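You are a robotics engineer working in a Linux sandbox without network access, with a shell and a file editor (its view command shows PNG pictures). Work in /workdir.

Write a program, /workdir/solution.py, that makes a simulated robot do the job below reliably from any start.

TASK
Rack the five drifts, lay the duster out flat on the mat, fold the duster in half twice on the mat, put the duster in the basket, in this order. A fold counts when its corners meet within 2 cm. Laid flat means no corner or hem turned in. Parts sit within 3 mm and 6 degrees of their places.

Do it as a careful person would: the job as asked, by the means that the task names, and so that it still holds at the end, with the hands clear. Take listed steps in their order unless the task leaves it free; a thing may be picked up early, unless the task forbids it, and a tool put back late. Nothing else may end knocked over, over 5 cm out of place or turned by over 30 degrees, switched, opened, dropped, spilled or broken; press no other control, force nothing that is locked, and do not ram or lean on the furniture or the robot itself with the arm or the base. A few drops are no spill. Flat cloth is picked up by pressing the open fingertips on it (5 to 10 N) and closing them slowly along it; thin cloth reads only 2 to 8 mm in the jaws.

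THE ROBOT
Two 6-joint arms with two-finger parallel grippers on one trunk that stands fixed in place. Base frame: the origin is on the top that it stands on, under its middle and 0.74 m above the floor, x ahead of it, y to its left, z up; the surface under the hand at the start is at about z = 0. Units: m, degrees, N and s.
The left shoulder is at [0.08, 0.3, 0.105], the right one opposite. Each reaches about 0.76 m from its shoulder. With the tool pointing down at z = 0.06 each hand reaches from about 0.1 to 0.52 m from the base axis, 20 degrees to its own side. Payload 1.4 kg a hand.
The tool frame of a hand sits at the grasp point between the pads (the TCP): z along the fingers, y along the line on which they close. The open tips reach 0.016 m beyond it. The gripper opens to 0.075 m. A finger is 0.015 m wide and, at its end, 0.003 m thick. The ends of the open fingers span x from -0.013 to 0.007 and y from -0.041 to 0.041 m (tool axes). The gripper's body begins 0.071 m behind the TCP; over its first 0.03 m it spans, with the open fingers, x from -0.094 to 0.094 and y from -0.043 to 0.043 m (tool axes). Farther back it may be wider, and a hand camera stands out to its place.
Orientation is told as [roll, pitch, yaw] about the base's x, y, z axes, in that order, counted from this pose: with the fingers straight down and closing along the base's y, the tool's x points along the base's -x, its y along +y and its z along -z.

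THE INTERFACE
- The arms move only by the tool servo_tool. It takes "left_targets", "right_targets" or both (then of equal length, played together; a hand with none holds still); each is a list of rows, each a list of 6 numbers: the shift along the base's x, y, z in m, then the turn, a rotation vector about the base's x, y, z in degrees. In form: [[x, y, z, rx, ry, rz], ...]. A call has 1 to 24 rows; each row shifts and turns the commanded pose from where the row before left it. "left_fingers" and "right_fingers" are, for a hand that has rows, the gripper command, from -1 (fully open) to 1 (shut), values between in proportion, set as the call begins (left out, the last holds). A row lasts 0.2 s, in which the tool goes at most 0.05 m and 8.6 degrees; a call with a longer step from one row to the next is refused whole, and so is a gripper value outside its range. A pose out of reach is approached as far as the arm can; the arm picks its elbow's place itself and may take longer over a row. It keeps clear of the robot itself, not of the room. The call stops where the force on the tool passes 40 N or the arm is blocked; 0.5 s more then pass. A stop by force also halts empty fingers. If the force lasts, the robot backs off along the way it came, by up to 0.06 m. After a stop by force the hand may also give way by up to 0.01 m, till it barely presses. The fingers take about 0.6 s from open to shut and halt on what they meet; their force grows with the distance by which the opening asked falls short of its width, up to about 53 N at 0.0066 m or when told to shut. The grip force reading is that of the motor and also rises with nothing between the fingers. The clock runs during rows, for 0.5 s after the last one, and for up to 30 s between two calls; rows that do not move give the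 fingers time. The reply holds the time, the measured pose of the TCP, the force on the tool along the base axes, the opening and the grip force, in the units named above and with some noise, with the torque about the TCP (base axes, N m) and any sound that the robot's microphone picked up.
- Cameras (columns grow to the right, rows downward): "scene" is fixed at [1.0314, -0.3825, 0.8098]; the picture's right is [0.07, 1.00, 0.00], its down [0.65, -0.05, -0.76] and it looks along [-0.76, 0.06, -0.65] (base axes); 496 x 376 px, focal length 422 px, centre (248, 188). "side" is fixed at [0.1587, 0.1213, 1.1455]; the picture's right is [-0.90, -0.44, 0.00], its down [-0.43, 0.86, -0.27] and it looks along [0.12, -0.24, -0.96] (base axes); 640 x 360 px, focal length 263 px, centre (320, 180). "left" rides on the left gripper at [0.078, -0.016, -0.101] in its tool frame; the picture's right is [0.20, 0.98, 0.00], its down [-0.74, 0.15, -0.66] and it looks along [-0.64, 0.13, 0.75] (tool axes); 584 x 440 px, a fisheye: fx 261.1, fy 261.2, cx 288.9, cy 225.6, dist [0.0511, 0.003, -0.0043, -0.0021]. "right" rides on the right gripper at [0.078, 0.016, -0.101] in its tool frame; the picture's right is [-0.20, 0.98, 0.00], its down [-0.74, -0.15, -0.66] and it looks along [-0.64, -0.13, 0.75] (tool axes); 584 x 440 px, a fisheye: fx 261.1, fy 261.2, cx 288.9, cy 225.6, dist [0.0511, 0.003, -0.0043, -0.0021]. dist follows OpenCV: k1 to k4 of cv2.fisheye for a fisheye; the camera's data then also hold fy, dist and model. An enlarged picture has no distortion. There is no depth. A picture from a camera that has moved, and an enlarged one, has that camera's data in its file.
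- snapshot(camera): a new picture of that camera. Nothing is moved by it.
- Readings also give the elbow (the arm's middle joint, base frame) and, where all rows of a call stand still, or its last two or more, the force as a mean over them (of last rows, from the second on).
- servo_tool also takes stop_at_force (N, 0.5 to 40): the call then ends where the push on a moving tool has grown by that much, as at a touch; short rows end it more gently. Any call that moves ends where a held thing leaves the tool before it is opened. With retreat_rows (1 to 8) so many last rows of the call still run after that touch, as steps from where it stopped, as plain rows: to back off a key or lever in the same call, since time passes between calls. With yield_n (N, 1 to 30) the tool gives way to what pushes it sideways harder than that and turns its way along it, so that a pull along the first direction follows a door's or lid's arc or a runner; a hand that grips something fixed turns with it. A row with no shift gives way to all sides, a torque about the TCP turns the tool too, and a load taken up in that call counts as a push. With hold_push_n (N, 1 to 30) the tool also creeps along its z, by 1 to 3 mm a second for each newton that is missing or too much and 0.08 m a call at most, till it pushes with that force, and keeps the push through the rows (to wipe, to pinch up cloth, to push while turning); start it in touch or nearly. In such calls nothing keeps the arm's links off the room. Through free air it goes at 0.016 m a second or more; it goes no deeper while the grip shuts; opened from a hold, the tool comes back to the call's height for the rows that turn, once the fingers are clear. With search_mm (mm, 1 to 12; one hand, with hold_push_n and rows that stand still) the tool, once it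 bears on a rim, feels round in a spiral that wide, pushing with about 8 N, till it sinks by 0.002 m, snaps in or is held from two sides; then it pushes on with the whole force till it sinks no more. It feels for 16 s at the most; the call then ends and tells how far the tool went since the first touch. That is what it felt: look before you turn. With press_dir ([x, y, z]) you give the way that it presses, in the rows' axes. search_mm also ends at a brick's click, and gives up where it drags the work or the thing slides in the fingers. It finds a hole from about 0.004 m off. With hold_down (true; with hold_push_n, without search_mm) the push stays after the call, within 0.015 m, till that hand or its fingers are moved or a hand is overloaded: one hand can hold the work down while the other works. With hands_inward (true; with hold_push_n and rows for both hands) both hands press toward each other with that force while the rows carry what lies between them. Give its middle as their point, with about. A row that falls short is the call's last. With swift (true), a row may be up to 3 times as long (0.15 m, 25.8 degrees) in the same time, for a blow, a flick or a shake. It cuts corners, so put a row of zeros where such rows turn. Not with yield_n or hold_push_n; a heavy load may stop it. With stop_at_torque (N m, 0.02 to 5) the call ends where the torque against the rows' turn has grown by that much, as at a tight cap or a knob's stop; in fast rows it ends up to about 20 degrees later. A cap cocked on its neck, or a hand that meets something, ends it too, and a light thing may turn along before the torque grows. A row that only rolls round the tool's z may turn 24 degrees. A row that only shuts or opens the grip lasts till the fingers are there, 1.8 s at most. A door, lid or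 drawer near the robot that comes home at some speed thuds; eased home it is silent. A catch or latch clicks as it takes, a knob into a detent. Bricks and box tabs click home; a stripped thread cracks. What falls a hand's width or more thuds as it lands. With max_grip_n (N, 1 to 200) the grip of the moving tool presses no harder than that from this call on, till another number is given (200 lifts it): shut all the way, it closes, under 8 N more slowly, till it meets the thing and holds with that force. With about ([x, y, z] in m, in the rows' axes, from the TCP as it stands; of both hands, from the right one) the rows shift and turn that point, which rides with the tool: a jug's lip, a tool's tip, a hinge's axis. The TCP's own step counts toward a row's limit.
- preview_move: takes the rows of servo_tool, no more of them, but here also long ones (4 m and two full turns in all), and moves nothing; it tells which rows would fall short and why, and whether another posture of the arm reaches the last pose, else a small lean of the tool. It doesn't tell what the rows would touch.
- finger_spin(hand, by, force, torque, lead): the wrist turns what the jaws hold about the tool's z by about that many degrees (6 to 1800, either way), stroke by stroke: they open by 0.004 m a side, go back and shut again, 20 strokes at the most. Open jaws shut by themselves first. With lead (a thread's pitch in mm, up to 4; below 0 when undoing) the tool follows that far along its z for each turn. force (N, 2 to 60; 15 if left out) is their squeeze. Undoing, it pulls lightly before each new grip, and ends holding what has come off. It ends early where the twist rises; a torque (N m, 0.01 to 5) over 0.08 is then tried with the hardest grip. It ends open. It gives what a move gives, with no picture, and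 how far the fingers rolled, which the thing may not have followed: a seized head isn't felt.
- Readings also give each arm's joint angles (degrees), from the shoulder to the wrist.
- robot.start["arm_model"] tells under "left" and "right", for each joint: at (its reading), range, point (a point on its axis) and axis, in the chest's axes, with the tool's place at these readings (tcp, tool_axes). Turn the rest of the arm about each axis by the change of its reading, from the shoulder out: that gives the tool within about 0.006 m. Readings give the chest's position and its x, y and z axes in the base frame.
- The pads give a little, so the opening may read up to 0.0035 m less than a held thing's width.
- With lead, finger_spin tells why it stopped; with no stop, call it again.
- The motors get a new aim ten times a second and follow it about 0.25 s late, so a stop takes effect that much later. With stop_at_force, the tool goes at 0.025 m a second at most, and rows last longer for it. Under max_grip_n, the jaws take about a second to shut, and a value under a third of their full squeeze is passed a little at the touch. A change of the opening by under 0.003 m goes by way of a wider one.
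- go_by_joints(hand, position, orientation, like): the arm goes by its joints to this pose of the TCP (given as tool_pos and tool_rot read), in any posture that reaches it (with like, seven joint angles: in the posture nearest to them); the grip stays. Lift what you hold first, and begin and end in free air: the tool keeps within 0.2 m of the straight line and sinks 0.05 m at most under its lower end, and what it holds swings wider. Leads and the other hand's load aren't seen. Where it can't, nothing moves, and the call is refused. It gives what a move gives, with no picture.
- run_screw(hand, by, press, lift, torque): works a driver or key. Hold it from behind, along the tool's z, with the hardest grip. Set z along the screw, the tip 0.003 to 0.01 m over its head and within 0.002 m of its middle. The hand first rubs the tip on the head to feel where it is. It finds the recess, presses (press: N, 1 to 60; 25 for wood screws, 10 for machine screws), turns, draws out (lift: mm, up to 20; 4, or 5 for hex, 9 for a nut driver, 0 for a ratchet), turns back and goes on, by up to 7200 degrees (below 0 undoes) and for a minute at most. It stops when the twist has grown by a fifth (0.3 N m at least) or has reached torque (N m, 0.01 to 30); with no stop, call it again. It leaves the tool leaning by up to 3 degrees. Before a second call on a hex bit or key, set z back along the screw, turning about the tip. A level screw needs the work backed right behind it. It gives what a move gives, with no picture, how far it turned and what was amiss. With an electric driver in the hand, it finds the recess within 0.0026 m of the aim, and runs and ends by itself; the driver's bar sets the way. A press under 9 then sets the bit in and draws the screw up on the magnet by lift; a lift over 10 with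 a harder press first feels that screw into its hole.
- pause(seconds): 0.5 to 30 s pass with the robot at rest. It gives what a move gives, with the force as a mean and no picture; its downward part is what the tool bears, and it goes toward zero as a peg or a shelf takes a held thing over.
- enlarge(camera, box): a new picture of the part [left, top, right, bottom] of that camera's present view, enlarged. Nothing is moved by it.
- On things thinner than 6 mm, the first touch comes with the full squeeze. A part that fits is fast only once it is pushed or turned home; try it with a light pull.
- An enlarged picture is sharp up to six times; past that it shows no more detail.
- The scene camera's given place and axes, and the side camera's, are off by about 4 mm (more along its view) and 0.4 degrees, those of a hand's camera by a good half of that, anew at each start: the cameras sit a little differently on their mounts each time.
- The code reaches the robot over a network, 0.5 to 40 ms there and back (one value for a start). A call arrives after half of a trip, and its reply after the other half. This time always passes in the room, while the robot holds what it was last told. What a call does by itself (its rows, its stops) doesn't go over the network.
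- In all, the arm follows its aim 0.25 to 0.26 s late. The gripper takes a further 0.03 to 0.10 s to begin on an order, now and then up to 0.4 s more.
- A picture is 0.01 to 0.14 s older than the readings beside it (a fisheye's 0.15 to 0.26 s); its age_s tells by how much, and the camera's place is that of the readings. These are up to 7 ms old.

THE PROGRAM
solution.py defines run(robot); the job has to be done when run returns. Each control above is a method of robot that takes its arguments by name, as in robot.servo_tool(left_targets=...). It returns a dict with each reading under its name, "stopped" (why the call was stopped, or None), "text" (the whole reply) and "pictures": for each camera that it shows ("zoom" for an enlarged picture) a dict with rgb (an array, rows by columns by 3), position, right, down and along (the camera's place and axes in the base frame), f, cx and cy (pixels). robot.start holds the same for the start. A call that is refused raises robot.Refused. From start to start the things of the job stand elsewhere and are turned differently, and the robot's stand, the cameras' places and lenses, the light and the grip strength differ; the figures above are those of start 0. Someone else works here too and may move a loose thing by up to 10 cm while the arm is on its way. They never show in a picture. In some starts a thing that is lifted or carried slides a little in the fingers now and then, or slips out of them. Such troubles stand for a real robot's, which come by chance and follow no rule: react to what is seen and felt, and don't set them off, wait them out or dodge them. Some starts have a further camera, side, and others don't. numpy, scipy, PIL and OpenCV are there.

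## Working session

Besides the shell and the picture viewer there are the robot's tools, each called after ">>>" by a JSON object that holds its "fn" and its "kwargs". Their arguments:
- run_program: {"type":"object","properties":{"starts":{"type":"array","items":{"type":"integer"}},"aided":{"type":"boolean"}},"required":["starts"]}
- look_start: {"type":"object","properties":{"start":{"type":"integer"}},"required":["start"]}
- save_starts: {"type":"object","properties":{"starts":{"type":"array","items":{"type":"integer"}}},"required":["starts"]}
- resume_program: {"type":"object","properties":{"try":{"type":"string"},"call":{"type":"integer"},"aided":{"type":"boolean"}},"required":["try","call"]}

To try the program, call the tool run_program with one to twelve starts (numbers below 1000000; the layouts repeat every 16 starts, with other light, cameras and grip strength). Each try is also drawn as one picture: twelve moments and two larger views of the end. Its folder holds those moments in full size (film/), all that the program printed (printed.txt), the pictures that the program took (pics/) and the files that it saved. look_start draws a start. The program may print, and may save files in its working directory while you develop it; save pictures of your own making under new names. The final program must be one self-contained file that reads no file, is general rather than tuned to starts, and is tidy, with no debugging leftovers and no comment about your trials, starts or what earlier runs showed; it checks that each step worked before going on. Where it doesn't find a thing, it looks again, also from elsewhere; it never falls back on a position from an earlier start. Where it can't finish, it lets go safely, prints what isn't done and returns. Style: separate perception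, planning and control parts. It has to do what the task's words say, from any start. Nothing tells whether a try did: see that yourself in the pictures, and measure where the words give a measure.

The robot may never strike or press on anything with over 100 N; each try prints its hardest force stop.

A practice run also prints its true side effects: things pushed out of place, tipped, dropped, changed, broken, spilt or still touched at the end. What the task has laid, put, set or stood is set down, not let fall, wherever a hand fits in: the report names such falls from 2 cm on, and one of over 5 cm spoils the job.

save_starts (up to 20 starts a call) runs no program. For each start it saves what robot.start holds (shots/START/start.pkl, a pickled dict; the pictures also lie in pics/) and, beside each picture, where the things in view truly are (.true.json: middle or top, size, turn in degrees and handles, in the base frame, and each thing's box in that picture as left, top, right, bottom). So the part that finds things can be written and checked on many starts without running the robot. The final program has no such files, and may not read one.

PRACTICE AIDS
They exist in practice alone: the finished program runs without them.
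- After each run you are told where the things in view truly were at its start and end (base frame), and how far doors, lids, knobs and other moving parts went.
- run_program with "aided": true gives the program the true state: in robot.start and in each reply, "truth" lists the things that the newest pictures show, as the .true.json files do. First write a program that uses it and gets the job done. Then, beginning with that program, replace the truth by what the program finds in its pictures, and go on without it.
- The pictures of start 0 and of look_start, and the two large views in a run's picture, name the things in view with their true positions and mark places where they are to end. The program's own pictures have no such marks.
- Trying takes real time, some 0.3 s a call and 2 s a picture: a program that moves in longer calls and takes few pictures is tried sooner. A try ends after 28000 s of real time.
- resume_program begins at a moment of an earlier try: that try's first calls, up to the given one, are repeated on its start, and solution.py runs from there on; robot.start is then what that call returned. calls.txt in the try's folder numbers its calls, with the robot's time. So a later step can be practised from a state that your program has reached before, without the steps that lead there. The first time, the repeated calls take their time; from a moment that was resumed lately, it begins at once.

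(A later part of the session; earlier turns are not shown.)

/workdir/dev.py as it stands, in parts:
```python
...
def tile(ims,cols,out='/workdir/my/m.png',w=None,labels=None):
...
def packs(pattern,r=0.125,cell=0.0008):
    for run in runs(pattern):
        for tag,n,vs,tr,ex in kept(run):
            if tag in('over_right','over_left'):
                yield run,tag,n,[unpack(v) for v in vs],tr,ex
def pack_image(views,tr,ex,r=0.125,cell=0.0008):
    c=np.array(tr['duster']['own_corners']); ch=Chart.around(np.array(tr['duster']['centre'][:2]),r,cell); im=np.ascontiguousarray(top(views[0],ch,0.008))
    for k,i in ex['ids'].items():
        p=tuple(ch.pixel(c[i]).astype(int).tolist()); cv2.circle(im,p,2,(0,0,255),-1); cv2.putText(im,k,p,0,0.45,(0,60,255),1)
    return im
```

>>> {"fn": "run_program", "kwargs": {"starts": [192,193,194,195,196,197,198,199,200,201,202,204], "aided": true}}

```text
start 192: the program ran to its end; ended at 967 s after 650 calls; force stops 0; side effects: none; picture: runs/162_start192/film.png
truly, at the start (base frame, m): red bearing drift middle [0.374, -0.584, 0.025], turned 97.0 degrees; purple bearing drift middle [0.332, -0.723, 0.025], turned -88.0 degrees; blue bearing drift middle [0.398, -0.682, 0.025], turned 71.0 degrees; green bearing drift middle [0.266, -0.802, 0.025], turned 97.0 degrees; orange bearing drift middle [0.333, -0.641, 0.025], turned 67.0 degrees; duster middle [0.264, -0.317, 0.024], its own corners [[0.204, -0.342, 0.004], [0.159, -0.279, 0.004], [0.282, -0.331, 0.051], [0.293, -0.395, 0.004]], 20% lying open; mat top [0.22, -0.3, 0.003], turned 90.0 degrees; cloth basket top [0.241, 0.1, 0.004], turned 77.0 degrees; clipboard middle [-0.105, -0.72, 0.009], turned 176.0 degrees; basket middle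 [0.241, 0.1, 0.02], turned 77.0 degrees
truly, at the end (base frame, m): red bearing drift middle [0.227, -0.683, 0.033], turned 47.0 degrees; purple bearing drift middle [0.227, -0.635, 0.033], turned -93.0 degrees; blue bearing drift middle [0.227, -0.587, 0.033], turned 59.0 degrees; green bearing drift middle [0.175, -0.663, 0.033], turned 93.0 degrees; orange bearing drift middle [0.175, -0.607, 0.033], turned 47.0 degrees; duster middle [0.304, -0.294, 0.004], its own corners [[0.148, -0.134, 0.004], [0.449, -0.146, 0.015], [0.458, -0.453, 0.004], [0.151, -0.439, 0.012]], 98% lying open; mat top [0.22, -0.3, 0.003], turned 90.0 degrees; cloth basket top [0.241, 0.1, 0.004], turned 77.0 degrees; basket middle [0.241, 0.1, 0.02], turned 77.0 degrees; clipboard middle [-0.105, -0.72, 0.009], turned 176.0 degrees
Not done: folding the duster and putting it in the basket (time).
real 1323 cpu 72

start 193: the program ran to its end; ended at 1114 s after 804 calls; force stops 0; side effects: none; picture: runs/162_start193/film.png
truly, at the start (base frame, m): red bearing drift middle [0.152, -0.767, 0.025], turned -18.0 degrees; purple bearing drift middle [0.293, -0.684, 0.025], turned -36.0 degrees; blue bearing drift middle [0.386, -0.652, 0.025], turned -118.0 degrees; green bearing drift middle [0.416, -0.795, 0.025], turned 64.0 degrees; orange bearing drift middle [0.275, -0.807, 0.025], turned 154.0 degrees; duster middle [0.312, -0.309, 0.023], its own corners [[0.254, -0.363, 0.004], [0.213, -0.281, 0.007], [0.404, -0.32, 0.004], [0.34, -0.403, 0.004]], 23% lying open; mat top [0.22, -0.3, 0.003], turned 90.0 degrees; cloth basket top [0.254, 0.107, 0.004], turned 85.0 degrees; basket middle [0.254, 0.107, 0.02], turned 85.0 degrees
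truly, at the end (base frame, m): red bearing drift middle [0.227, -0.683, 0.033], turned -2.0 degrees; purple bearing drift middle [0.227, -0.635, 0.033], turned -41.0 degrees; blue bearing drift middle [0.227, -0.587, 0.033], turned -128.0 degrees; green bearing drift middle [0.175, -0.663, 0.033], turned 66.0 degrees; orange bearing drift middle [0.175, -0.607, 0.033], turned 152.0 degrees; duster middle [0.263, 0.127, 0.011], its own corners [[0.347, 0.058, 0.01], [0.331, 0.053, 0.019], [0.341, 0.06, 0.005], [0.339, 0.057, 0.006]], 25% lying open; mat top [0.22, -0.3, 0.003], turned 90.0 degrees; cloth basket top [0.254, 0.107, 0.004], turned 85.0 degrees
Not done: folding the duster and putting it in the basket (time).
real 1583 cpu 76

start 194: the program ran to its end; ended at 962 s after 667 calls; force stops 0; side effects: none; picture: runs/162_start194/film.png
truly, at the start (base frame, m): red bearing drift middle [0.355, -0.641, 0.025], turned 169.0 degrees; purple bearing drift middle [0.279, -0.804, 0.025], turned -100.0 degrees; blue bearing drift middle [0.417, -0.64, 0.025], turned -56.0 degrees; green bearing drift middle [0.401, -0.736, 0.025], turned -115.0 degrees; orange bearing drift middle [0.352, -0.593, 0.025], turned -52.0 degrees; duster middle [0.257, -0.333, 0.027], its own corners [[0.227, -0.379, 0.005], [0.162, -0.323, 0.005], [0.284, -0.336, 0.065], [0.33, -0.383, 0.004]], 20% lying open; mat top [0.22, -0.3, 0.003], turned 90.0 degrees; cloth basket top [0.294, 0.088, 0.004], turned 102.0 degrees; basket middle [0.294, 0.088, 0.02], turned 102.0 degrees; clipboard middle [-0.105, -0.72, 0.009], turned 176.0 degrees
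truly, at the end (base frame, m): red bearing drift middle [0.227, -0.683, 0.033], turned 155.0 degrees; purple bearing drift middle [0.227, -0.635, 0.033], turned -94.0 degrees; blue bearing drift middle [0.227, -0.587, 0.033], turned -73.0 degrees; green bearing drift middle [0.175, -0.663, 0.033], turned -140.0 degrees; orange bearing drift middle [0.175, -0.607, 0.033], turned -53.0 degrees; duster middle [0.27, -0.304, 0.014], its own corners [[0.251, -0.365, 0.007], [0.262, -0.106, 0.008], [0.242, -0.295, 0.004], [0.313, -0.5, 0.004]], 48% lying open; mat top [0.22, -0.3, 0.003], turned 90.0 degrees; cloth basket top [0.294, 0.088, 0.004], turned 102.0 degrees; basket middle [0.294, 0.088, 0.02], turned 102.0 degrees
Not done: folding the duster and putting it in the basket (time).
real 1443 cpu 61

start 195: the program ran to its end; ended at 988 s after 684 calls; force stops 0; side effects: none; picture: runs/162_start195/film.png
truly, at the start (base frame, m): red bearing drift middle [0.142, -0.749, 0.025], turned 68.0 degrees; purple bearing drift middle [0.263, -0.545, 0.025], turned 133.0 degrees; blue bearing drift middle [0.328, -0.695, 0.025], turned 106.0 degrees; green bearing drift middle [0.339, -0.584, 0.025], turned 28.0 degrees; orange bearing drift middle [0.39, -0.81, 0.025], turned 121.0 degrees; duster middle [0.247, -0.269, 0.029], its own corners [[0.202, -0.308, 0.004], [0.167, -0.231, 0.004], [0.257, -0.293, 0.075], [0.284, -0.364, 0.004]], 19% lying open; mat top [0.22, -0.3, 0.003], turned 90.0 degrees; cloth basket top [0.209, 0.075, 0.004], turned 82.0 degrees; basket middle [0.209, 0.075, 0.02], turned 82.0 degrees
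truly, at the end (base frame, m): red bearing drift middle [0.227, -0.683, 0.033], turned 82.0 degrees; purple bearing drift middle [0.227, -0.635, 0.033], turned 118.0 degrees; blue bearing drift middle [0.227, -0.587, 0.033], turned 91.0 degrees; green bearing drift middle [0.175, -0.663, 0.033], turned -2.0 degrees; orange bearing drift middle [0.175, -0.607, 0.033], turned 112.0 degrees; duster middle [0.25, -0.259, 0.016], its own corners [[0.271, -0.382, 0.009], [0.248, -0.429, 0.004], [0.143, -0.219, 0.004], [0.174, -0.211, 0.006]], 34% lying open; mat top [0.22, -0.3, 0.003], turned 90.0 degrees; cloth basket top [0.218, 0.077, 0.004], turned 82.0 degrees; basket middle [0.218, 0.077, 0.02], turned 82.0 degrees
Not done: folding the duster and putting it in the basket (time).
real 1501 cpu 69

start 196: the program ran to its end; ended at 985 s after 679 calls; force stops 0; side effects: none; picture: runs/162_start196/film.png
truly, at the start (base frame, m): red bearing drift middle [0.337, -0.773, 0.025], turned 100.0 degrees; purple bearing drift middle [0.346, -0.63, 0.025], turned 178.0 degrees; blue bearing drift middle [0.218, -0.753, 0.025], turned -60.0 degrees; green bearing drift middle [0.292, -0.538, 0.025], turned 98.0 degrees; orange bearing drift middle [0.405, -0.636, 0.025], turned 157.0 degrees; duster middle [0.253, -0.253, 0.022], its own corners [[0.199, -0.311, 0.004], [0.143, -0.248, 0.004], [0.315, -0.22, 0.004], [0.318, -0.32, 0.008]], 25% lying open; mat top [0.22, -0.3, 0.003], turned 90.0 degrees; cloth basket top [0.266, 0.083, 0.004], turned 102.0 degrees; clipboard middle [-0.105, -0.72, 0.009], turned 176.0 degrees; basket middle [0.266, 0.083, 0.02], turned 102.0 degrees
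truly, at the end (base frame, m): red bearing drift middle [0.227, -0.683, 0.033], turned 91.0 degrees; purple bearing drift middle [0.227, -0.635, 0.033], turned 143.0 degrees; blue bearing drift middle [0.227, -0.587, 0.033], turned -50.0 degrees; green bearing drift middle [0.175, -0.663, 0.033], turned 128.0 degrees; orange bearing drift middle [0.175, -0.607, 0.033], turned 138.0 degrees; duster middle [0.302, -0.315, 0.013], its own corners [[0.273, -0.4, 0.004], [0.439, -0.453, 0.001], [0.278, -0.403, 0.009], [0.237, -0.116, 0.012]], 46% lying open; mat top [0.22, -0.3, 0.003], turned 90.0 degrees; cloth basket top [0.266, 0.083, 0.004], turned 102.0 degrees; basket middle [0.266, 0.083, 0.02], turned 102.0 degrees
Not done: folding the duster and putting it in the basket (time).
real 1414 cpu 63

start 197: the program ran to its end; ended at 956 s after 625 calls; force stops 0; side effects: none; picture: runs/162_start197/film.png
truly, at the start (base frame, m): red bearing drift middle [0.303, -0.796, 0.025], turned 114.0 degrees; purple bearing drift middle [0.31, -0.596, 0.025], turned 24.0 degrees; blue bearing drift middle [0.359, -0.728, 0.025], turned 174.0 degrees; green bearing drift middle [0.236, -0.771, 0.025], turned -70.0 degrees; orange bearing drift middle [0.414, -0.582, 0.025], turned -89.0 degrees; duster middle [0.223, -0.235, 0.024], its own corners [[0.18, -0.305, 0.004], [0.126, -0.223, 0.006], [0.292, -0.244, 0.032], [0.317, -0.277, 0.02]], 20% lying open; mat top [0.22, -0.3, 0.003], turned 90.0 degrees; cloth basket top [0.271, 0.073, 0.004], turned 88.0 degrees; basket middle [0.271, 0.073, 0.02], turned 88.0 degrees
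truly, at the end (base frame, m): red bearing drift middle [0.227, -0.683, 0.033], turned 110.0 degrees; purple bearing drift middle [0.227, -0.635, 0.033], turned 15.0 degrees; blue bearing drift middle [0.227, -0.587, 0.033], turned 164.0 degrees; green bearing drift middle [0.175, -0.663, 0.033], turned -69.0 degrees; orange bearing drift middle [0.175, -0.607, 0.033], turned -119.0 degrees; duster middle [0.334, -0.304, 0.008], its own corners [[0.398, -0.091, 0.011], [0.198, -0.311, 0.004], [0.437, -0.512, 0.015], [0.198, -0.314, 0.02]], 47% lying open; mat top [0.22, -0.3, 0.003], turned 90.0 degrees; cloth basket top [0.271, 0.073, 0.004], turned 88.0 degrees; basket middle [0.271, 0.073, 0.02], turned 88.0 degrees
Not done: folding the duster and putting it in the basket (time).
real 1325 cpu 62

start 198: the program ran to its end; ended at 978 s after 660 calls; force stops 0; side effects: none; picture: runs/162_start198/film.png
truly, at the start (base frame, m): red bearing drift middle [0.347, -0.655, 0.025], turned -113.0 degrees; purple bearing drift middle [0.392, -0.455, 0.025], turned -76.0 degrees; blue bearing drift middle [0.327, -0.498, 0.025], turned 173.0 degrees; green bearing drift middle [0.408, -0.546, 0.025], turned 87.0 degrees; orange bearing drift middle [0.295, -0.696, 0.025], turned -63.0 degrees; duster middle [0.183, -0.155, 0.027], its own corners [[0.144, -0.205, 0.004], [0.087, -0.149, 0.005], [0.217, -0.168, 0.067], [0.267, -0.205, 0.004]], 19% lying open; mat top [0.22, -0.2, 0.003], turned 90.0 degrees; cloth basket top [0.261, 0.221, 0.004], turned 83.0 degrees; basket middle [0.261, 0.221, 0.02], turned 83.0 degrees; clipboard middle [-0.105, -0.62, 0.009], turned 176.0 degrees
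truly, at the end (base frame, m): red bearing drift middle [0.227, -0.583, 0.033], turned -122.0 degrees; purple bearing drift middle [0.227, -0.535, 0.033], turned -112.0 degrees; blue bearing drift middle [0.227, -0.487, 0.033], turned -175.0 degrees; green bearing drift middle [0.175, -0.563, 0.033], turned 56.0 degrees; orange bearing drift middle [0.175, -0.507, 0.033], turned -93.0 degrees; duster middle [0.293, -0.213, 0.013], its own corners [[0.332, -0.25, 0.004], [0.221, -0.052, 0.005], [0.286, -0.315, 0.006], [0.372, -0.391, 0.004]], 39% lying open; mat top [0.22, -0.2, 0.003], turned 90.0 degrees; cloth basket top [0.261, 0.221, 0.004], turned 83.0 degrees; basket middle [0.261, 0.221, 0.02], turned 83.0 degrees
Not done: folding the duster and putting it in the basket (time).
real 1420 cpu 66

start 199: the program ran to its end; ended at 968 s after 683 calls; force stops 0; side effects: none; picture: runs/162_start199/film.png
truly, at the start (base frame, m): red bearing drift middle [0.347, -0.56, 0.025], turned 130.0 degrees; purple bearing drift middle [0.372, -0.752, 0.025], turned -35.0 degrees; blue bearing drift middle [0.418, -0.669, 0.025], turned 62.0 degrees; green bearing drift middle [0.333, -0.615, 0.025], turned 160.0 degrees; orange bearing drift middle [0.417, -0.615, 0.025], turned -80.0 degrees; duster middle [0.264, -0.302, 0.027], its own corners [[0.213, -0.345, 0.004], [0.167, -0.27, 0.004], [0.298, -0.322, 0.059], [0.32, -0.386, 0.004]], 19% lying open; mat top [0.22, -0.3, 0.003], turned 90.0 degrees; cloth basket top [0.292, 0.094, 0.004], turned 69.0 degrees; basket middle [0.292, 0.094, 0.02], turned 69.0 degrees; clipboard middle [-0.105, -0.72, 0.009], turned 176.0 degrees
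truly, at the end (base frame, m): red bearing drift middle [0.227, -0.683, 0.033], turned 174.0 degrees; purple bearing drift middle [0.227, -0.635, 0.033], turned -39.0 degrees; blue bearing drift middle [0.227, -0.587, 0.033], turned 69.0 degrees; green bearing drift middle [0.175, -0.663, 0.033], turned 136.0 degrees; orange bearing drift middle [0.175, -0.607, 0.033], turned -100.0 degrees; duster middle [0.406, -0.257, -0.018], its own corners [[0.258, -0.119, 0.011], [0.292, -0.427, 0.018], [0.479, -0.393, -0.124], [0.477, -0.093, -0.094]], 69% lying open; mat top [0.22, -0.3, 0.003], turned 90.0 degrees; cloth basket top [0.292, 0.094, 0.004], turned 69.0 degrees; basket middle [0.292, 0.094, 0.02], turned 69.0 degrees
Not done: folding the duster and putting it in the basket (time).
real 1382 cpu 78

start 200: the program ran to its end; ended at 981 s after 664 calls; force stops 0; side effects: none; picture: runs/162_start200/film.png
truly, at the start (base frame, m): red bearing drift middle [0.335, -0.569, 0.025], turned -78.0 degrees; purple bearing drift middle [0.354, -0.695, 0.025], turned -18.0 degrees; blue bearing drift middle [0.277, -0.449, 0.028], turned -157.0 degrees; green bearing drift middle [0.41, -0.701, 0.025], turned 49.0 degrees; orange bearing drift middle [0.33, -0.614, 0.025], turned -172.0 degrees; duster middle [0.234, -0.252, 0.028], its own corners [[0.201, -0.309, 0.004], [0.139, -0.246, 0.004], [0.286, -0.221, 0.004], [0.314, -0.307, 0.004]], 20% lying open; mat top [0.22, -0.3, 0.003], turned 90.0 degrees; cloth basket top [0.259, 0.119, 0.004], turned 99.0 degrees; basket middle [0.259, 0.119, 0.02], turned 99.0 degrees; clipboard middle [-0.105, -0.72, 0.009], turned 176.0 degrees
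truly, at the end (base frame, m): red bearing drift middle [0.227, -0.683, 0.033], turned -176.0 degrees; purple bearing drift middle [0.227, -0.635, 0.033], turned -33.0 degrees; blue bearing drift middle [0.227, -0.587, 0.033], turned -180.0 degrees; green bearing drift middle [0.175, -0.663, 0.033], turned 25.0 degrees; orange bearing drift middle [0.175, -0.607, 0.033], turned 169.0 degrees; duster middle [0.283, -0.279, 0.004], its own corners [[0.127, -0.119, 0.004], [0.442, -0.125, 0.001], [0.436, -0.44, 0.004], [0.118, -0.431, 0.004]], 100% lying open; mat top [0.22, -0.3, 0.003], turned 90.0 degrees; cloth basket top [0.259, 0.119, 0.004], turned 99.0 degrees; basket middle [0.259, 0.119, 0.02], turned 99.0 degrees; clipboard middle [-0.105, -0.72, 0.009], turned 176.0 degrees
Not done: folding the duster and putting it in the basket (time).
real 1488 cpu 72

start 201: the program ran to its end; ended at 991 s after 694 calls; force stops 0; side effects: none; picture: runs/162_start201/film.png
truly, at the start (base frame, m): red bearing drift middle [0.321, -0.608, 0.025], turned 85.0 degrees; purple bearing drift middle [0.447, -0.515, 0.025], turned -67.0 degrees; blue bearing drift middle [0.366, -0.578, 0.025], turned 33.0 degrees; green bearing drift middle [0.379, -0.647, 0.025], turned 105.0 degrees; orange bearing drift middle [0.342, -0.735, 0.025], turned 169.0 degrees; duster middle [0.233, -0.328, 0.027], its own corners [[0.194, -0.378, 0.004], [0.131, -0.325, 0.004], [0.254, -0.334, 0.063], [0.293, -0.399, 0.008]], 20% lying open; mat top [0.22, -0.3, 0.003], turned 90.0 degrees; cloth basket top [0.21, 0.082, 0.004], turned 98.0 degrees; clipboard middle [-0.105, -0.72, 0.009], turned 176.0 degrees; basket middle [0.21, 0.082, 0.02], turned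 98.0 degrees
truly, at the end (base frame, m): red bearing drift middle [0.227, -0.683, 0.033], turned 140.0 degrees; purple bearing drift middle [0.227, -0.635, 0.033], turned -99.0 degrees; blue bearing drift middle [0.227, -0.587, 0.033], turned 13.0 degrees; green bearing drift middle [0.175, -0.663, 0.033], turned 86.0 degrees; orange bearing drift middle [0.175, -0.607, 0.033], turned 159.0 degrees; duster middle [0.305, -0.307, 0.007], its own corners [[0.114, -0.407, 0.009], [0.418, -0.463, 0.014], [0.474, -0.168, 0.001], [0.253, -0.292, 0.004]], 75% lying open; mat top [0.22, -0.3, 0.003], turned 90.0 degrees; cloth basket top [0.21, 0.082, 0.004], turned 98.0 degrees; basket middle [0.21, 0.082, 0.02], turned 98.0 degrees; clipboard middle [-0.105, -0.72, 0.009], turned 176.0 degrees
Not done: folding the duster and putting it in the basket (time).
real 1432 cpu 70

start 202: the program ran to its end; ended at 955 s after 726 calls; force stops 0; side effects: none; picture: runs/162_start202/film.png
truly, at the start (base frame, m): red bearing drift middle [0.448, -0.59, 0.025], turned -13.0 degrees; purple bearing drift middle [0.331, -0.599, 0.025], turned 35.0 degrees; blue bearing drift middle [0.282, -0.725, 0.025], turned -172.0 degrees; green bearing drift middle [0.322, -0.54, 0.025], turned 99.0 degrees; orange bearing drift middle [0.421, -0.654, 0.025], turned 47.0 degrees; duster middle [0.21, -0.313, 0.023], its own corners [[0.149, -0.327, 0.005], [0.118, -0.255, 0.009], [0.226, -0.354, 0.048], [0.298, -0.379, 0.004]], 23% lying open; mat top [0.22, -0.3, 0.003], turned 90.0 degrees; cloth basket top [0.304, 0.116, 0.004], turned 77.0 degrees; basket middle [0.304, 0.116, 0.02], turned 77.0 degrees; clipboard middle [-0.105, -0.72, 0.009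], turned 176.0 degrees
truly, at the end (base frame, m): red bearing drift middle [0.227, -0.683, 0.033], turned -37.0 degrees; purple bearing drift middle [0.227, -0.635, 0.033], turned 18.0 degrees; blue bearing drift middle [0.227, -0.587, 0.033], turned -173.0 degrees; green bearing drift middle [0.175, -0.663, 0.033], turned 176.0 degrees; orange bearing drift middle [0.175, -0.607, 0.033], turned 9.0 degrees; duster middle [0.286, -0.31, 0.012], its own corners [[0.303, -0.513, 0.004], [0.262, -0.326, 0.015], [0.225, -0.107, 0.009], [0.333, -0.379, 0.004]], 46% lying open; mat top [0.22, -0.3, 0.003], turned 90.0 degrees; cloth basket top [0.304, 0.116, 0.004], turned 77.0 degrees; basket middle [0.304, 0.116, 0.02], turned 77.0 degrees
Not done: folding the duster and putting it in the basket (time).
real 1384 cpu 67

start 204: the program ran to its end; ended at 957 s after 623 calls; force stops 0; side effects: none; picture: runs/162_start204/film.png
truly, at the start (base frame, m): red bearing drift middle [0.376, -0.644, 0.025], turned -73.0 degrees; purple bearing drift middle [0.321, -0.573, 0.025], turned -1.0 degrees; blue bearing drift middle [0.424, -0.529, 0.025], turned 56.0 degrees; green bearing drift middle [0.321, -0.679, 0.025], turned -110.0 degrees; orange bearing drift middle [0.365, -0.491, 0.025], turned -39.0 degrees; duster middle [0.256, -0.183, 0.028], its own corners [[0.224, -0.23, 0.004], [0.162, -0.176, 0.007], [0.288, -0.205, 0.061], [0.322, -0.246, 0.004]], 18% lying open; cloth basket top [0.308, 0.207, 0.004], turned 91.0 degrees; basket middle [0.308, 0.207, 0.02], turned 91.0 degrees; clipboard middle [-0.105, -0.62, 0.009], turned 176.0 degrees
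truly, at the end (base frame, m): red bearing drift middle [0.227, -0.583, 0.033], turned -82.0 degrees; purple bearing drift middle [0.227, -0.535, 0.033], turned -5.0 degrees; blue bearing drift middle [0.227, -0.487, 0.033], turned 57.0 degrees; green bearing drift middle [0.175, -0.563, 0.033], turned -123.0 degrees; orange bearing drift middle [0.175, -0.507, 0.033], turned -69.0 degrees; duster middle [0.282, -0.29, 0.005], its own corners [[0.129, -0.13, 0.016], [0.133, -0.424, 0.02], [0.433, -0.451, 0.001], [0.442, -0.14, 0.001]], 97% lying open; mat top [0.22, -0.2, 0.003], turned 90.0 degrees; cloth basket top [0.308, 0.207, 0.004], turned 91.0 degrees; clipboard middle [-0.105, -0.62, 0.009], turned 176.0 degrees; basket middle [0.308, 0.207, 0.02], turned 91.0 degrees
Not done: folding the duster and putting it in the basket (time).
real 1362 cpu 66
```

```bash
cd /workdir && ./rs 162
```

```text
== runs/162_start192
tip tip diagonal edge hem back back hem back hem back back hem back hem back back diagonal edge hem back 
#650 Not done: folding the duster and putting it in the basket (time).
== runs/162_start193
#194 The green drift: it would not go into its tube.
tip tip diagonal edge back 
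#350 flat 0123 B-A [316,11,0] D-C [-317,-3,-1] z [4,4,6,5] max 449
fold 
#377 half 5 0123 B-A [2,-3,1] D-C [1,3,-5] z [4,5,9,4] max 319
#387 laid [5. 2.] B [2,-2,1] C [-2,8,5] D [11,-18,10] D-C [14,-26,5] max 29
#402 mat gap 29 sb 12 B [2,-2,1] C [-3,8,5] D [13,-16,10] D-C [15,-24,5] max 29
#418 mat gap 25 sb 6 B [-1,-2,2] C [-7,16,2] D [5,-3,9] D-C [13,-19,7] max 24
#434 mat gap 21 sb 2 B [-4,1,2] C [-10,20,0] D [1,5,16] D-C [11,-15,16] max 25
#434 its corners do not meet.
tip tip tip diagonal edge back 
#580 flat 2301 B-A [314,22,-3] D-C [-311,-19,4] z [5,2,8,12] max 444
fold 
#603 half 3 2301 B-A [1,-4,0] D-C [4,2,-10] z [9,9,14,4] max 317
#615 laid [2. 1.] B [0,-4,1] C [-9,7,3] D [6,-22,5] D-C [15,-28,2] max 32
#628 mat gap 34 sb 13 B [2,-4,0] C [-9,6,3] D [10,-22,8] D-C [19,-28,5] max 34
#643 mat gap 26 sb 6 B [1,-5,1] C [-9,9,2] D [3,-10,11] D-C [11,-18,9] max 23
#660 mat gap 10 sb 3 B [1,-4,1] C [-7,10,0] D [-6,3,11] D-C [1,-7,11] max 16
#676 the fingers did not take its four layers.
#694 mat gap 14 sb 3 B [4,-4,0] C [-3,10,2] D [2,-2,11] D-C [6,-12,9] max 16
#709 mat gap 10 sb 1 B [4,-6,0] C [-2,7,2] D [0,1,13] D-C [2,-6,11] max 15
#724 the fingers did not take its four layers.
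#742 mat gap 17 sb -2 B [10,-5,0] C [5,9,2] D [13,-3,11] D-C [8,-12,9] max 17
#757 mat gap 4 sb -3 B [10,-5,0] C [5,7,1] D [8,2,13] D-C [2,-5,12] max 15
#773 scooped 0.0035 B [12,-5,0] C [10,7,0] D [15,-2,10] D-C [5,-10,10] max 18
STOP 
#804 it does not lie folded.
#804 Not done: folding the duster and putting it in the basket (time).
== runs/162_start194
tip tip tip diagonal edge hem back 
#350 flat 2103 B-A [313,-11,-3] D-C [-315,13,0] z [5,2,4,4] max 447
fold 
#383 half 2 2103 B-A [1,-3,1] D-C [3,2,-1] z [4,5,7,6] max 319
#393 laid [2. 7.] B [2,-3,1] C [-7,12,2] D [6,-13,0] D-C [13,-25,-2] max 28
#407 mat gap 31 sb 11 B [1,-2,1] C [-8,11,2] D [10,-13,0] D-C [18,-25,-2] max 31
#424 mat gap 21 sb 6 B [0,-1,2] C [-8,15,0] D [3,-1,2] D-C [11,-16,2] max 20
#441 mat gap 22 sb 5 B [-4,6,0] C [-11,23,4] D [-1,10,10] D-C [11,-13,6] max 26
#458 mat gap 18 sb 4 B [-4,7,0] C [-10,23,1] D [-1,12,12] D-C [10,-11,11] max 26
#458 its corners do not meet.
tip tip tip tip diagonal edge 
#595 it slipped out of the fingers.
tip tip tip 
#667 Not done: folding the duster and putting it in the basket (time).
== runs/162_start195
tip tip tip diagonal STOP 
#240 the move was cut short.
tip 
#252 the way was blocked.
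diagonal STOP 
#270 the move was cut short.
edge back back hem hem back 
#437 flat 2301 B-A [312,7,0] D-C [-315,-8,4] z [4,4,2,6] max 443
fold 
#461 half 3 2301 B-A [-2,-13,0] D-C [1,3,-1] z [6,6,6,5] max 318
#473 laid [9. 8.] B [-2,-8,2] C [-1,16,3] D [15,-10,1] D-C [15,-26,-2] max 30
#484 laid [ 2. 14.] B [-3,-8,2] C [-9,21,2] D [8,-5,2] D-C [17,-25,0] max 31
#495 laid [-5. -0.] B [-3,-8,2] C [-9,6,3] D [3,-1,0] D-C [12,-6,-3] max 15
#508 mat gap 16 sb 7 B [-3,-8,2] C [-9,7,3] D [4,-1,0] D-C [13,-8,-3] max 16
#524 scooped 0.0044 B [2,-7,1] C [-2,12,8] D [10,-7,1] D-C [12,-19,-7] max 24
#536 basket gap 30 sb -0 B [2,-8,1] C [-4,12,5] D [10,-12,2] D-C [15,-23,-3] max 28
#552 basket gap 26 sb 1 B [1,-10,1] C [-4,11,4] D [10,-9,3] D-C [14,-20,-1] max 24
#569 basket gap 27 sb -0 B [2,-9,1] C [-4,10,5] D [11,-13,4] D-C [15,-23,-1] max 27
#586 basket gap 28 sb -0 B [4,-16,-1] C [0,7,2] D [12,-14,11] D-C [12,-21,9] max 26
#586 its corners do not meet.
tip tip tip tip 
#684 Not done: folding the duster and putting it in the basket (time).
== runs/162_start196
#59 The green drift: it would not go into its tube.
tip tip diagonal tip diagonal edge hem back 
#399 flat 2103 B-A [315,17,-6] D-C [-317,-2,1] z [7,1,6,7] max 444
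fold 
#426 half 5 2103 B-A [3,-8,1] D-C [2,7,-9] z [4,5,13,4] max 323
#436 laid [ 5. 19.] B [4,-7,1] C [-3,26,0] D [12,-1,8] D-C [15,-27,8] max 34
#446 laid [ 2. 19.] B [4,-7,2] C [-8,26,0] D [9,-2,8] D-C [17,-28,8] max 35
#456 laid [ 2. 20.] B [4,-7,1] C [-11,27,0] D [9,-2,8] D-C [20,-29,8] max 37
#470 mat gap 39 sb 12 B [3,-7,1] C [-12,26,0] D [9,-2,8] D-C [21,-29,8] max 36
#485 mat gap 26 sb 9 B [3,-7,1] C [-7,24,0] D [8,5,11] D-C [15,-19,11] max 32
#502 mat gap 22 sb 11 B [2,-8,1] C [-7,22,0] D [6,10,13] D-C [12,-12,13] max 31
#519 mat gap 22 sb 12 B [2,-8,2] C [-5,21,0] D [7,10,12] D-C [11,-11,12] max 30
#519 its corners do not meet.
tip tip tip tip tip tip tip 
#679 Not done: folding the duster and putting it in the basket (time).
== runs/162_start197
tip tip tip tip tip tip diagonal edge back hem back hem back hem back hem back hem back diagonal 
#625 Not done: folding the duster and putting it in the basket (time).
== runs/162_start198
tip tip tip diagonal edge hem back back hem back hem back back 
#460 flat 0123 B-A [316,13,-3] D-C [-315,-8,0] z [4,1,1,1] max 447
fold 
#483 half 6 0123 B-A [5,-4,-1] D-C [-2,6,-2] z [9,8,7,5] max 318
#493 laid [  1. -10.] B [3,-3,1] C [-2,3,5] D [9,-22,-1] D-C [11,-25,-6] max 28
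#503 laid [-1. -1.] B [2,-2,0] C [-1,6,4] D [6,-15,2] D-C [6,-21,-2] max 22
#517 mat gap 24 sb 15 B [2,-2,1] C [-1,6,4] D [9,-16,-2] D-C [11,-22,-6] max 25
#534 mat gap 24 sb 9 B [0,-1,2] C [-7,11,2] D [4,-5,5] D-C [11,-16,3] max 20
#551 mat gap 27 sb 7 B [-1,-1,2] C [-9,17,5] D [2,0,2] D-C [11,-17,-3] max 20
#568 mat gap 23 sb 6 B [-2,1,2] C [-10,22,0] D [-1,7,3] D-C [10,-15,3] max 25
#568 its corners do not meet.
tip tip tip tip 
#660 Not done: folding the duster and putting it in the basket (time).
== runs/162_start199
STOP 
#69 The orange drift: it did not get to the rack.
tip tip tip diagonal edge 
#276 too little of it lies on the table.
tip tip diagonal edge hem 
#389 it is not where it was.
hem 
#400 it is not where it was.
hem 
#411 it is not where it was.
hem 
#422 it is not where it was.
back hem back hem hem back hem hem 
#610 it is not where it was.
hem 
#621 it is not where it was.
hem 
#632 it is not where it was.
back hem 
#683 Not done: folding the duster and putting it in the basket (time).
== runs/162_start200
tip tip tip diagonal edge hem back 
#293 flat 0123 B-A [315,6,-4] D-C [-318,-3,-2] z [8,4,6,4] max 447
fold 
#328 half 12 0123 B-A [2,-10,7] D-C [16,21,2] z [4,11,6,8] max 326
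#328 the first fold is not true.
hem back 
#388 flat 0123 B-A [315,11,0] D-C [-317,-5,0] z [4,4,4,4] max 446
fold 
#425 half 4 0123 B-A [34,-3,-8] D-C [0,5,0] z [18,10,8,8] max 316
#436 laid [5. 1.] B [31,-4,-10] C [28,8,-4] D [39,-21,-8] D-C [11,-28,-4] max 45
#449 mat gap 31 sb 10 B [34,-3,-4] C [30,9,0] D [44,-17,-4] D-C [14,-25,-4] max 47
#464 mat gap 24 sb 7 B [30,0,-5] C [26,15,1] D [35,-4,-5] D-C [9,-19,-6] max 36
#481 mat gap 34 sb 5 B [31,4,-3] C [25,21,2] D [35,1,-3] D-C [10,-20,-5] max 35
#498 mat gap 32 sb 3 B [29,7,-4] C [24,25,2] D [33,5,-4] D-C [9,-20,-6] max 35
#498 its corners do not meet.
tip tip diagonal edge back hem back 
#664 Not done: folding the duster and putting it in the basket (time).
== runs/162_start201
tip tip diagonal edge hem back 
#304 flat 2103 B-A [315,26,0] D-C [-316,-23,0] z [4,4,4,4] max 451
fold 
#334 half 3 2103 B-A [1,0,4] D-C [-1,-3,-1] z [4,8,15,14] max 318
#345 laid [5. 4.] B [1,1,2] C [-2,10,1] D [10,-13,0] D-C [13,-23,-1] max 26
#360 mat gap 29 sb 15 B [1,1,2] C [-3,10,1] D [14,-13,0] D-C [17,-23,-1] max 28
#377 mat gap 15 sb 10 B [-2,3,1] C [-5,14,0] D [6,4,11] D-C [10,-10,11] max 18
#392 the fingers did not take its four layers.
#410 mat gap 24 sb -1 B [2,3,1] C [-1,18,0] D [11,0,0] D-C [12,-18,0] max 21
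#426 mat gap 21 sb 0 B [2,4,1] C [0,19,0] D [13,6,9] D-C [13,-13,9] max 21
#443 mat gap 17 sb -1 B [2,5,0] C [1,20,0] D [11,10,9] D-C [10,-11,9] max 20
#460 scooped 0.0039 B [3,7,0] C [2,23,0] D [11,3,0] D-C [9,-21,0] max 23
#472 basket gap 20 sb -2 B [-3,6,0] C [1,19,0] D [8,0,1] D-C [7,-19,1] max 20
#489 basket gap 19 sb 2 B [-2,5,0] C [2,19,0] D [6,0,3] D-C [4,-18,3] max 19
#506 basket gap 18 sb 3 B [-2,6,0] C [1,19,0] D [7,0,2] D-C [6,-19,2] max 20
#523 basket gap 21 sb 2 B [-2,5,0] C [2,18,0] D [-2,0,6] D-C [-4,-18,6] max 19
#523 its corners do not meet.
tip tip diagonal edge back back back 
#694 Not done: folding the duster and putting it in the basket (time).
== runs/162_start202
#59 The green drift: it would not go into its tube.
tip diagonal edge hem back 
#392 flat 0321 B-A [314,11,-3] D-C [-318,-4,-3] z [7,4,7,4] max 448
fold 
#440 half 5 0321 B-A [-9,4,1] D-C [1,-7,-3] z [4,5,14,11] max 322
#452 laid [-1. 15.] B [-9,5,2] C [-13,24,0] D [4,-11,0] D-C [17,-35,0] max 39
#462 laid [-6.  8.] B [-8,4,1] C [-7,15,0] D [4,-8,0] D-C [11,-24,0] max 26
#472 laid [2. 2.] B [-8,4,1] C [-2,10,2] D [8,-18,1] D-C [10,-28,-1] max 30
#486 mat gap 32 sb 7 B [-8,4,1] C [-2,10,2] D [10,-18,1] D-C [12,-28,-1] max 30
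#501 mat gap 20 sb 3 B [-9,5,1] C [-3,14,0] D [4,-3,3] D-C [7,-17,3] max 19
#518 mat gap 2 sb 1 B [-9,6,2] C [-2,10,0] D [-1,7,15] D-C [2,-3,15] max 17
STOP 
#535 scooped 0.004 B [-8,5,1] C [2,16,0] D [-1,3,5] D-C [-3,-13,5] max 16
#547 basket gap 27 sb -9 B [-9,6,2] C [-11,23,0] D [-10,6,4] D-C [1,-17,4] max 26
#565 basket gap 25 sb -7 B [-8,5,2] C [-9,22,0] D [-7,6,4] D-C [2,-16,4] max 24
#583 basket gap 25 sb -5 B [-7,4,2] C [-9,22,0] D [-6,7,4] D-C [4,-15,4] max 24
#601 basket gap 25 sb -5 B [-6,5,2] C [-9,21,0] D [-6,8,4] D-C [3,-14,4] max 23
#601 its corners do not meet.
tip tip diagonal edge 
#696 the move was cut short.
tip 
#726 Not done: folding the duster and putting it in the basket (time).
== runs/162_start204
tip tip diagonal tip tip diagonal edge 
#286 too little of it lies on the table.
tip diagonal edge back back hem back hem back back back hem back back 
#623 Not done: folding the duster and putting it in the basket (time).
```

```bash
cd /workdir && python3 - <<'E'
from dev import *
I=[];L=[]
for run,tag,n,views,tr,ex in packs('162'):
    if (run[-3:],n) in [('193',402),('193',660),('194',407),('194',458),('195',508),('201',360),('201',377),('202',518)]:
        I+=[cv2.resize(views[-1].rgb,(400,303)),cv2.resize(pack_image(views,tr,ex),(303,303))]; L+=[f'{run[-3:]} {n}']*2
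tile([np.hstack([a,b]) for a,b in zip(I[::2],I[1::2])],2,labels=L[::2])
E
```

```text
(no output)
```

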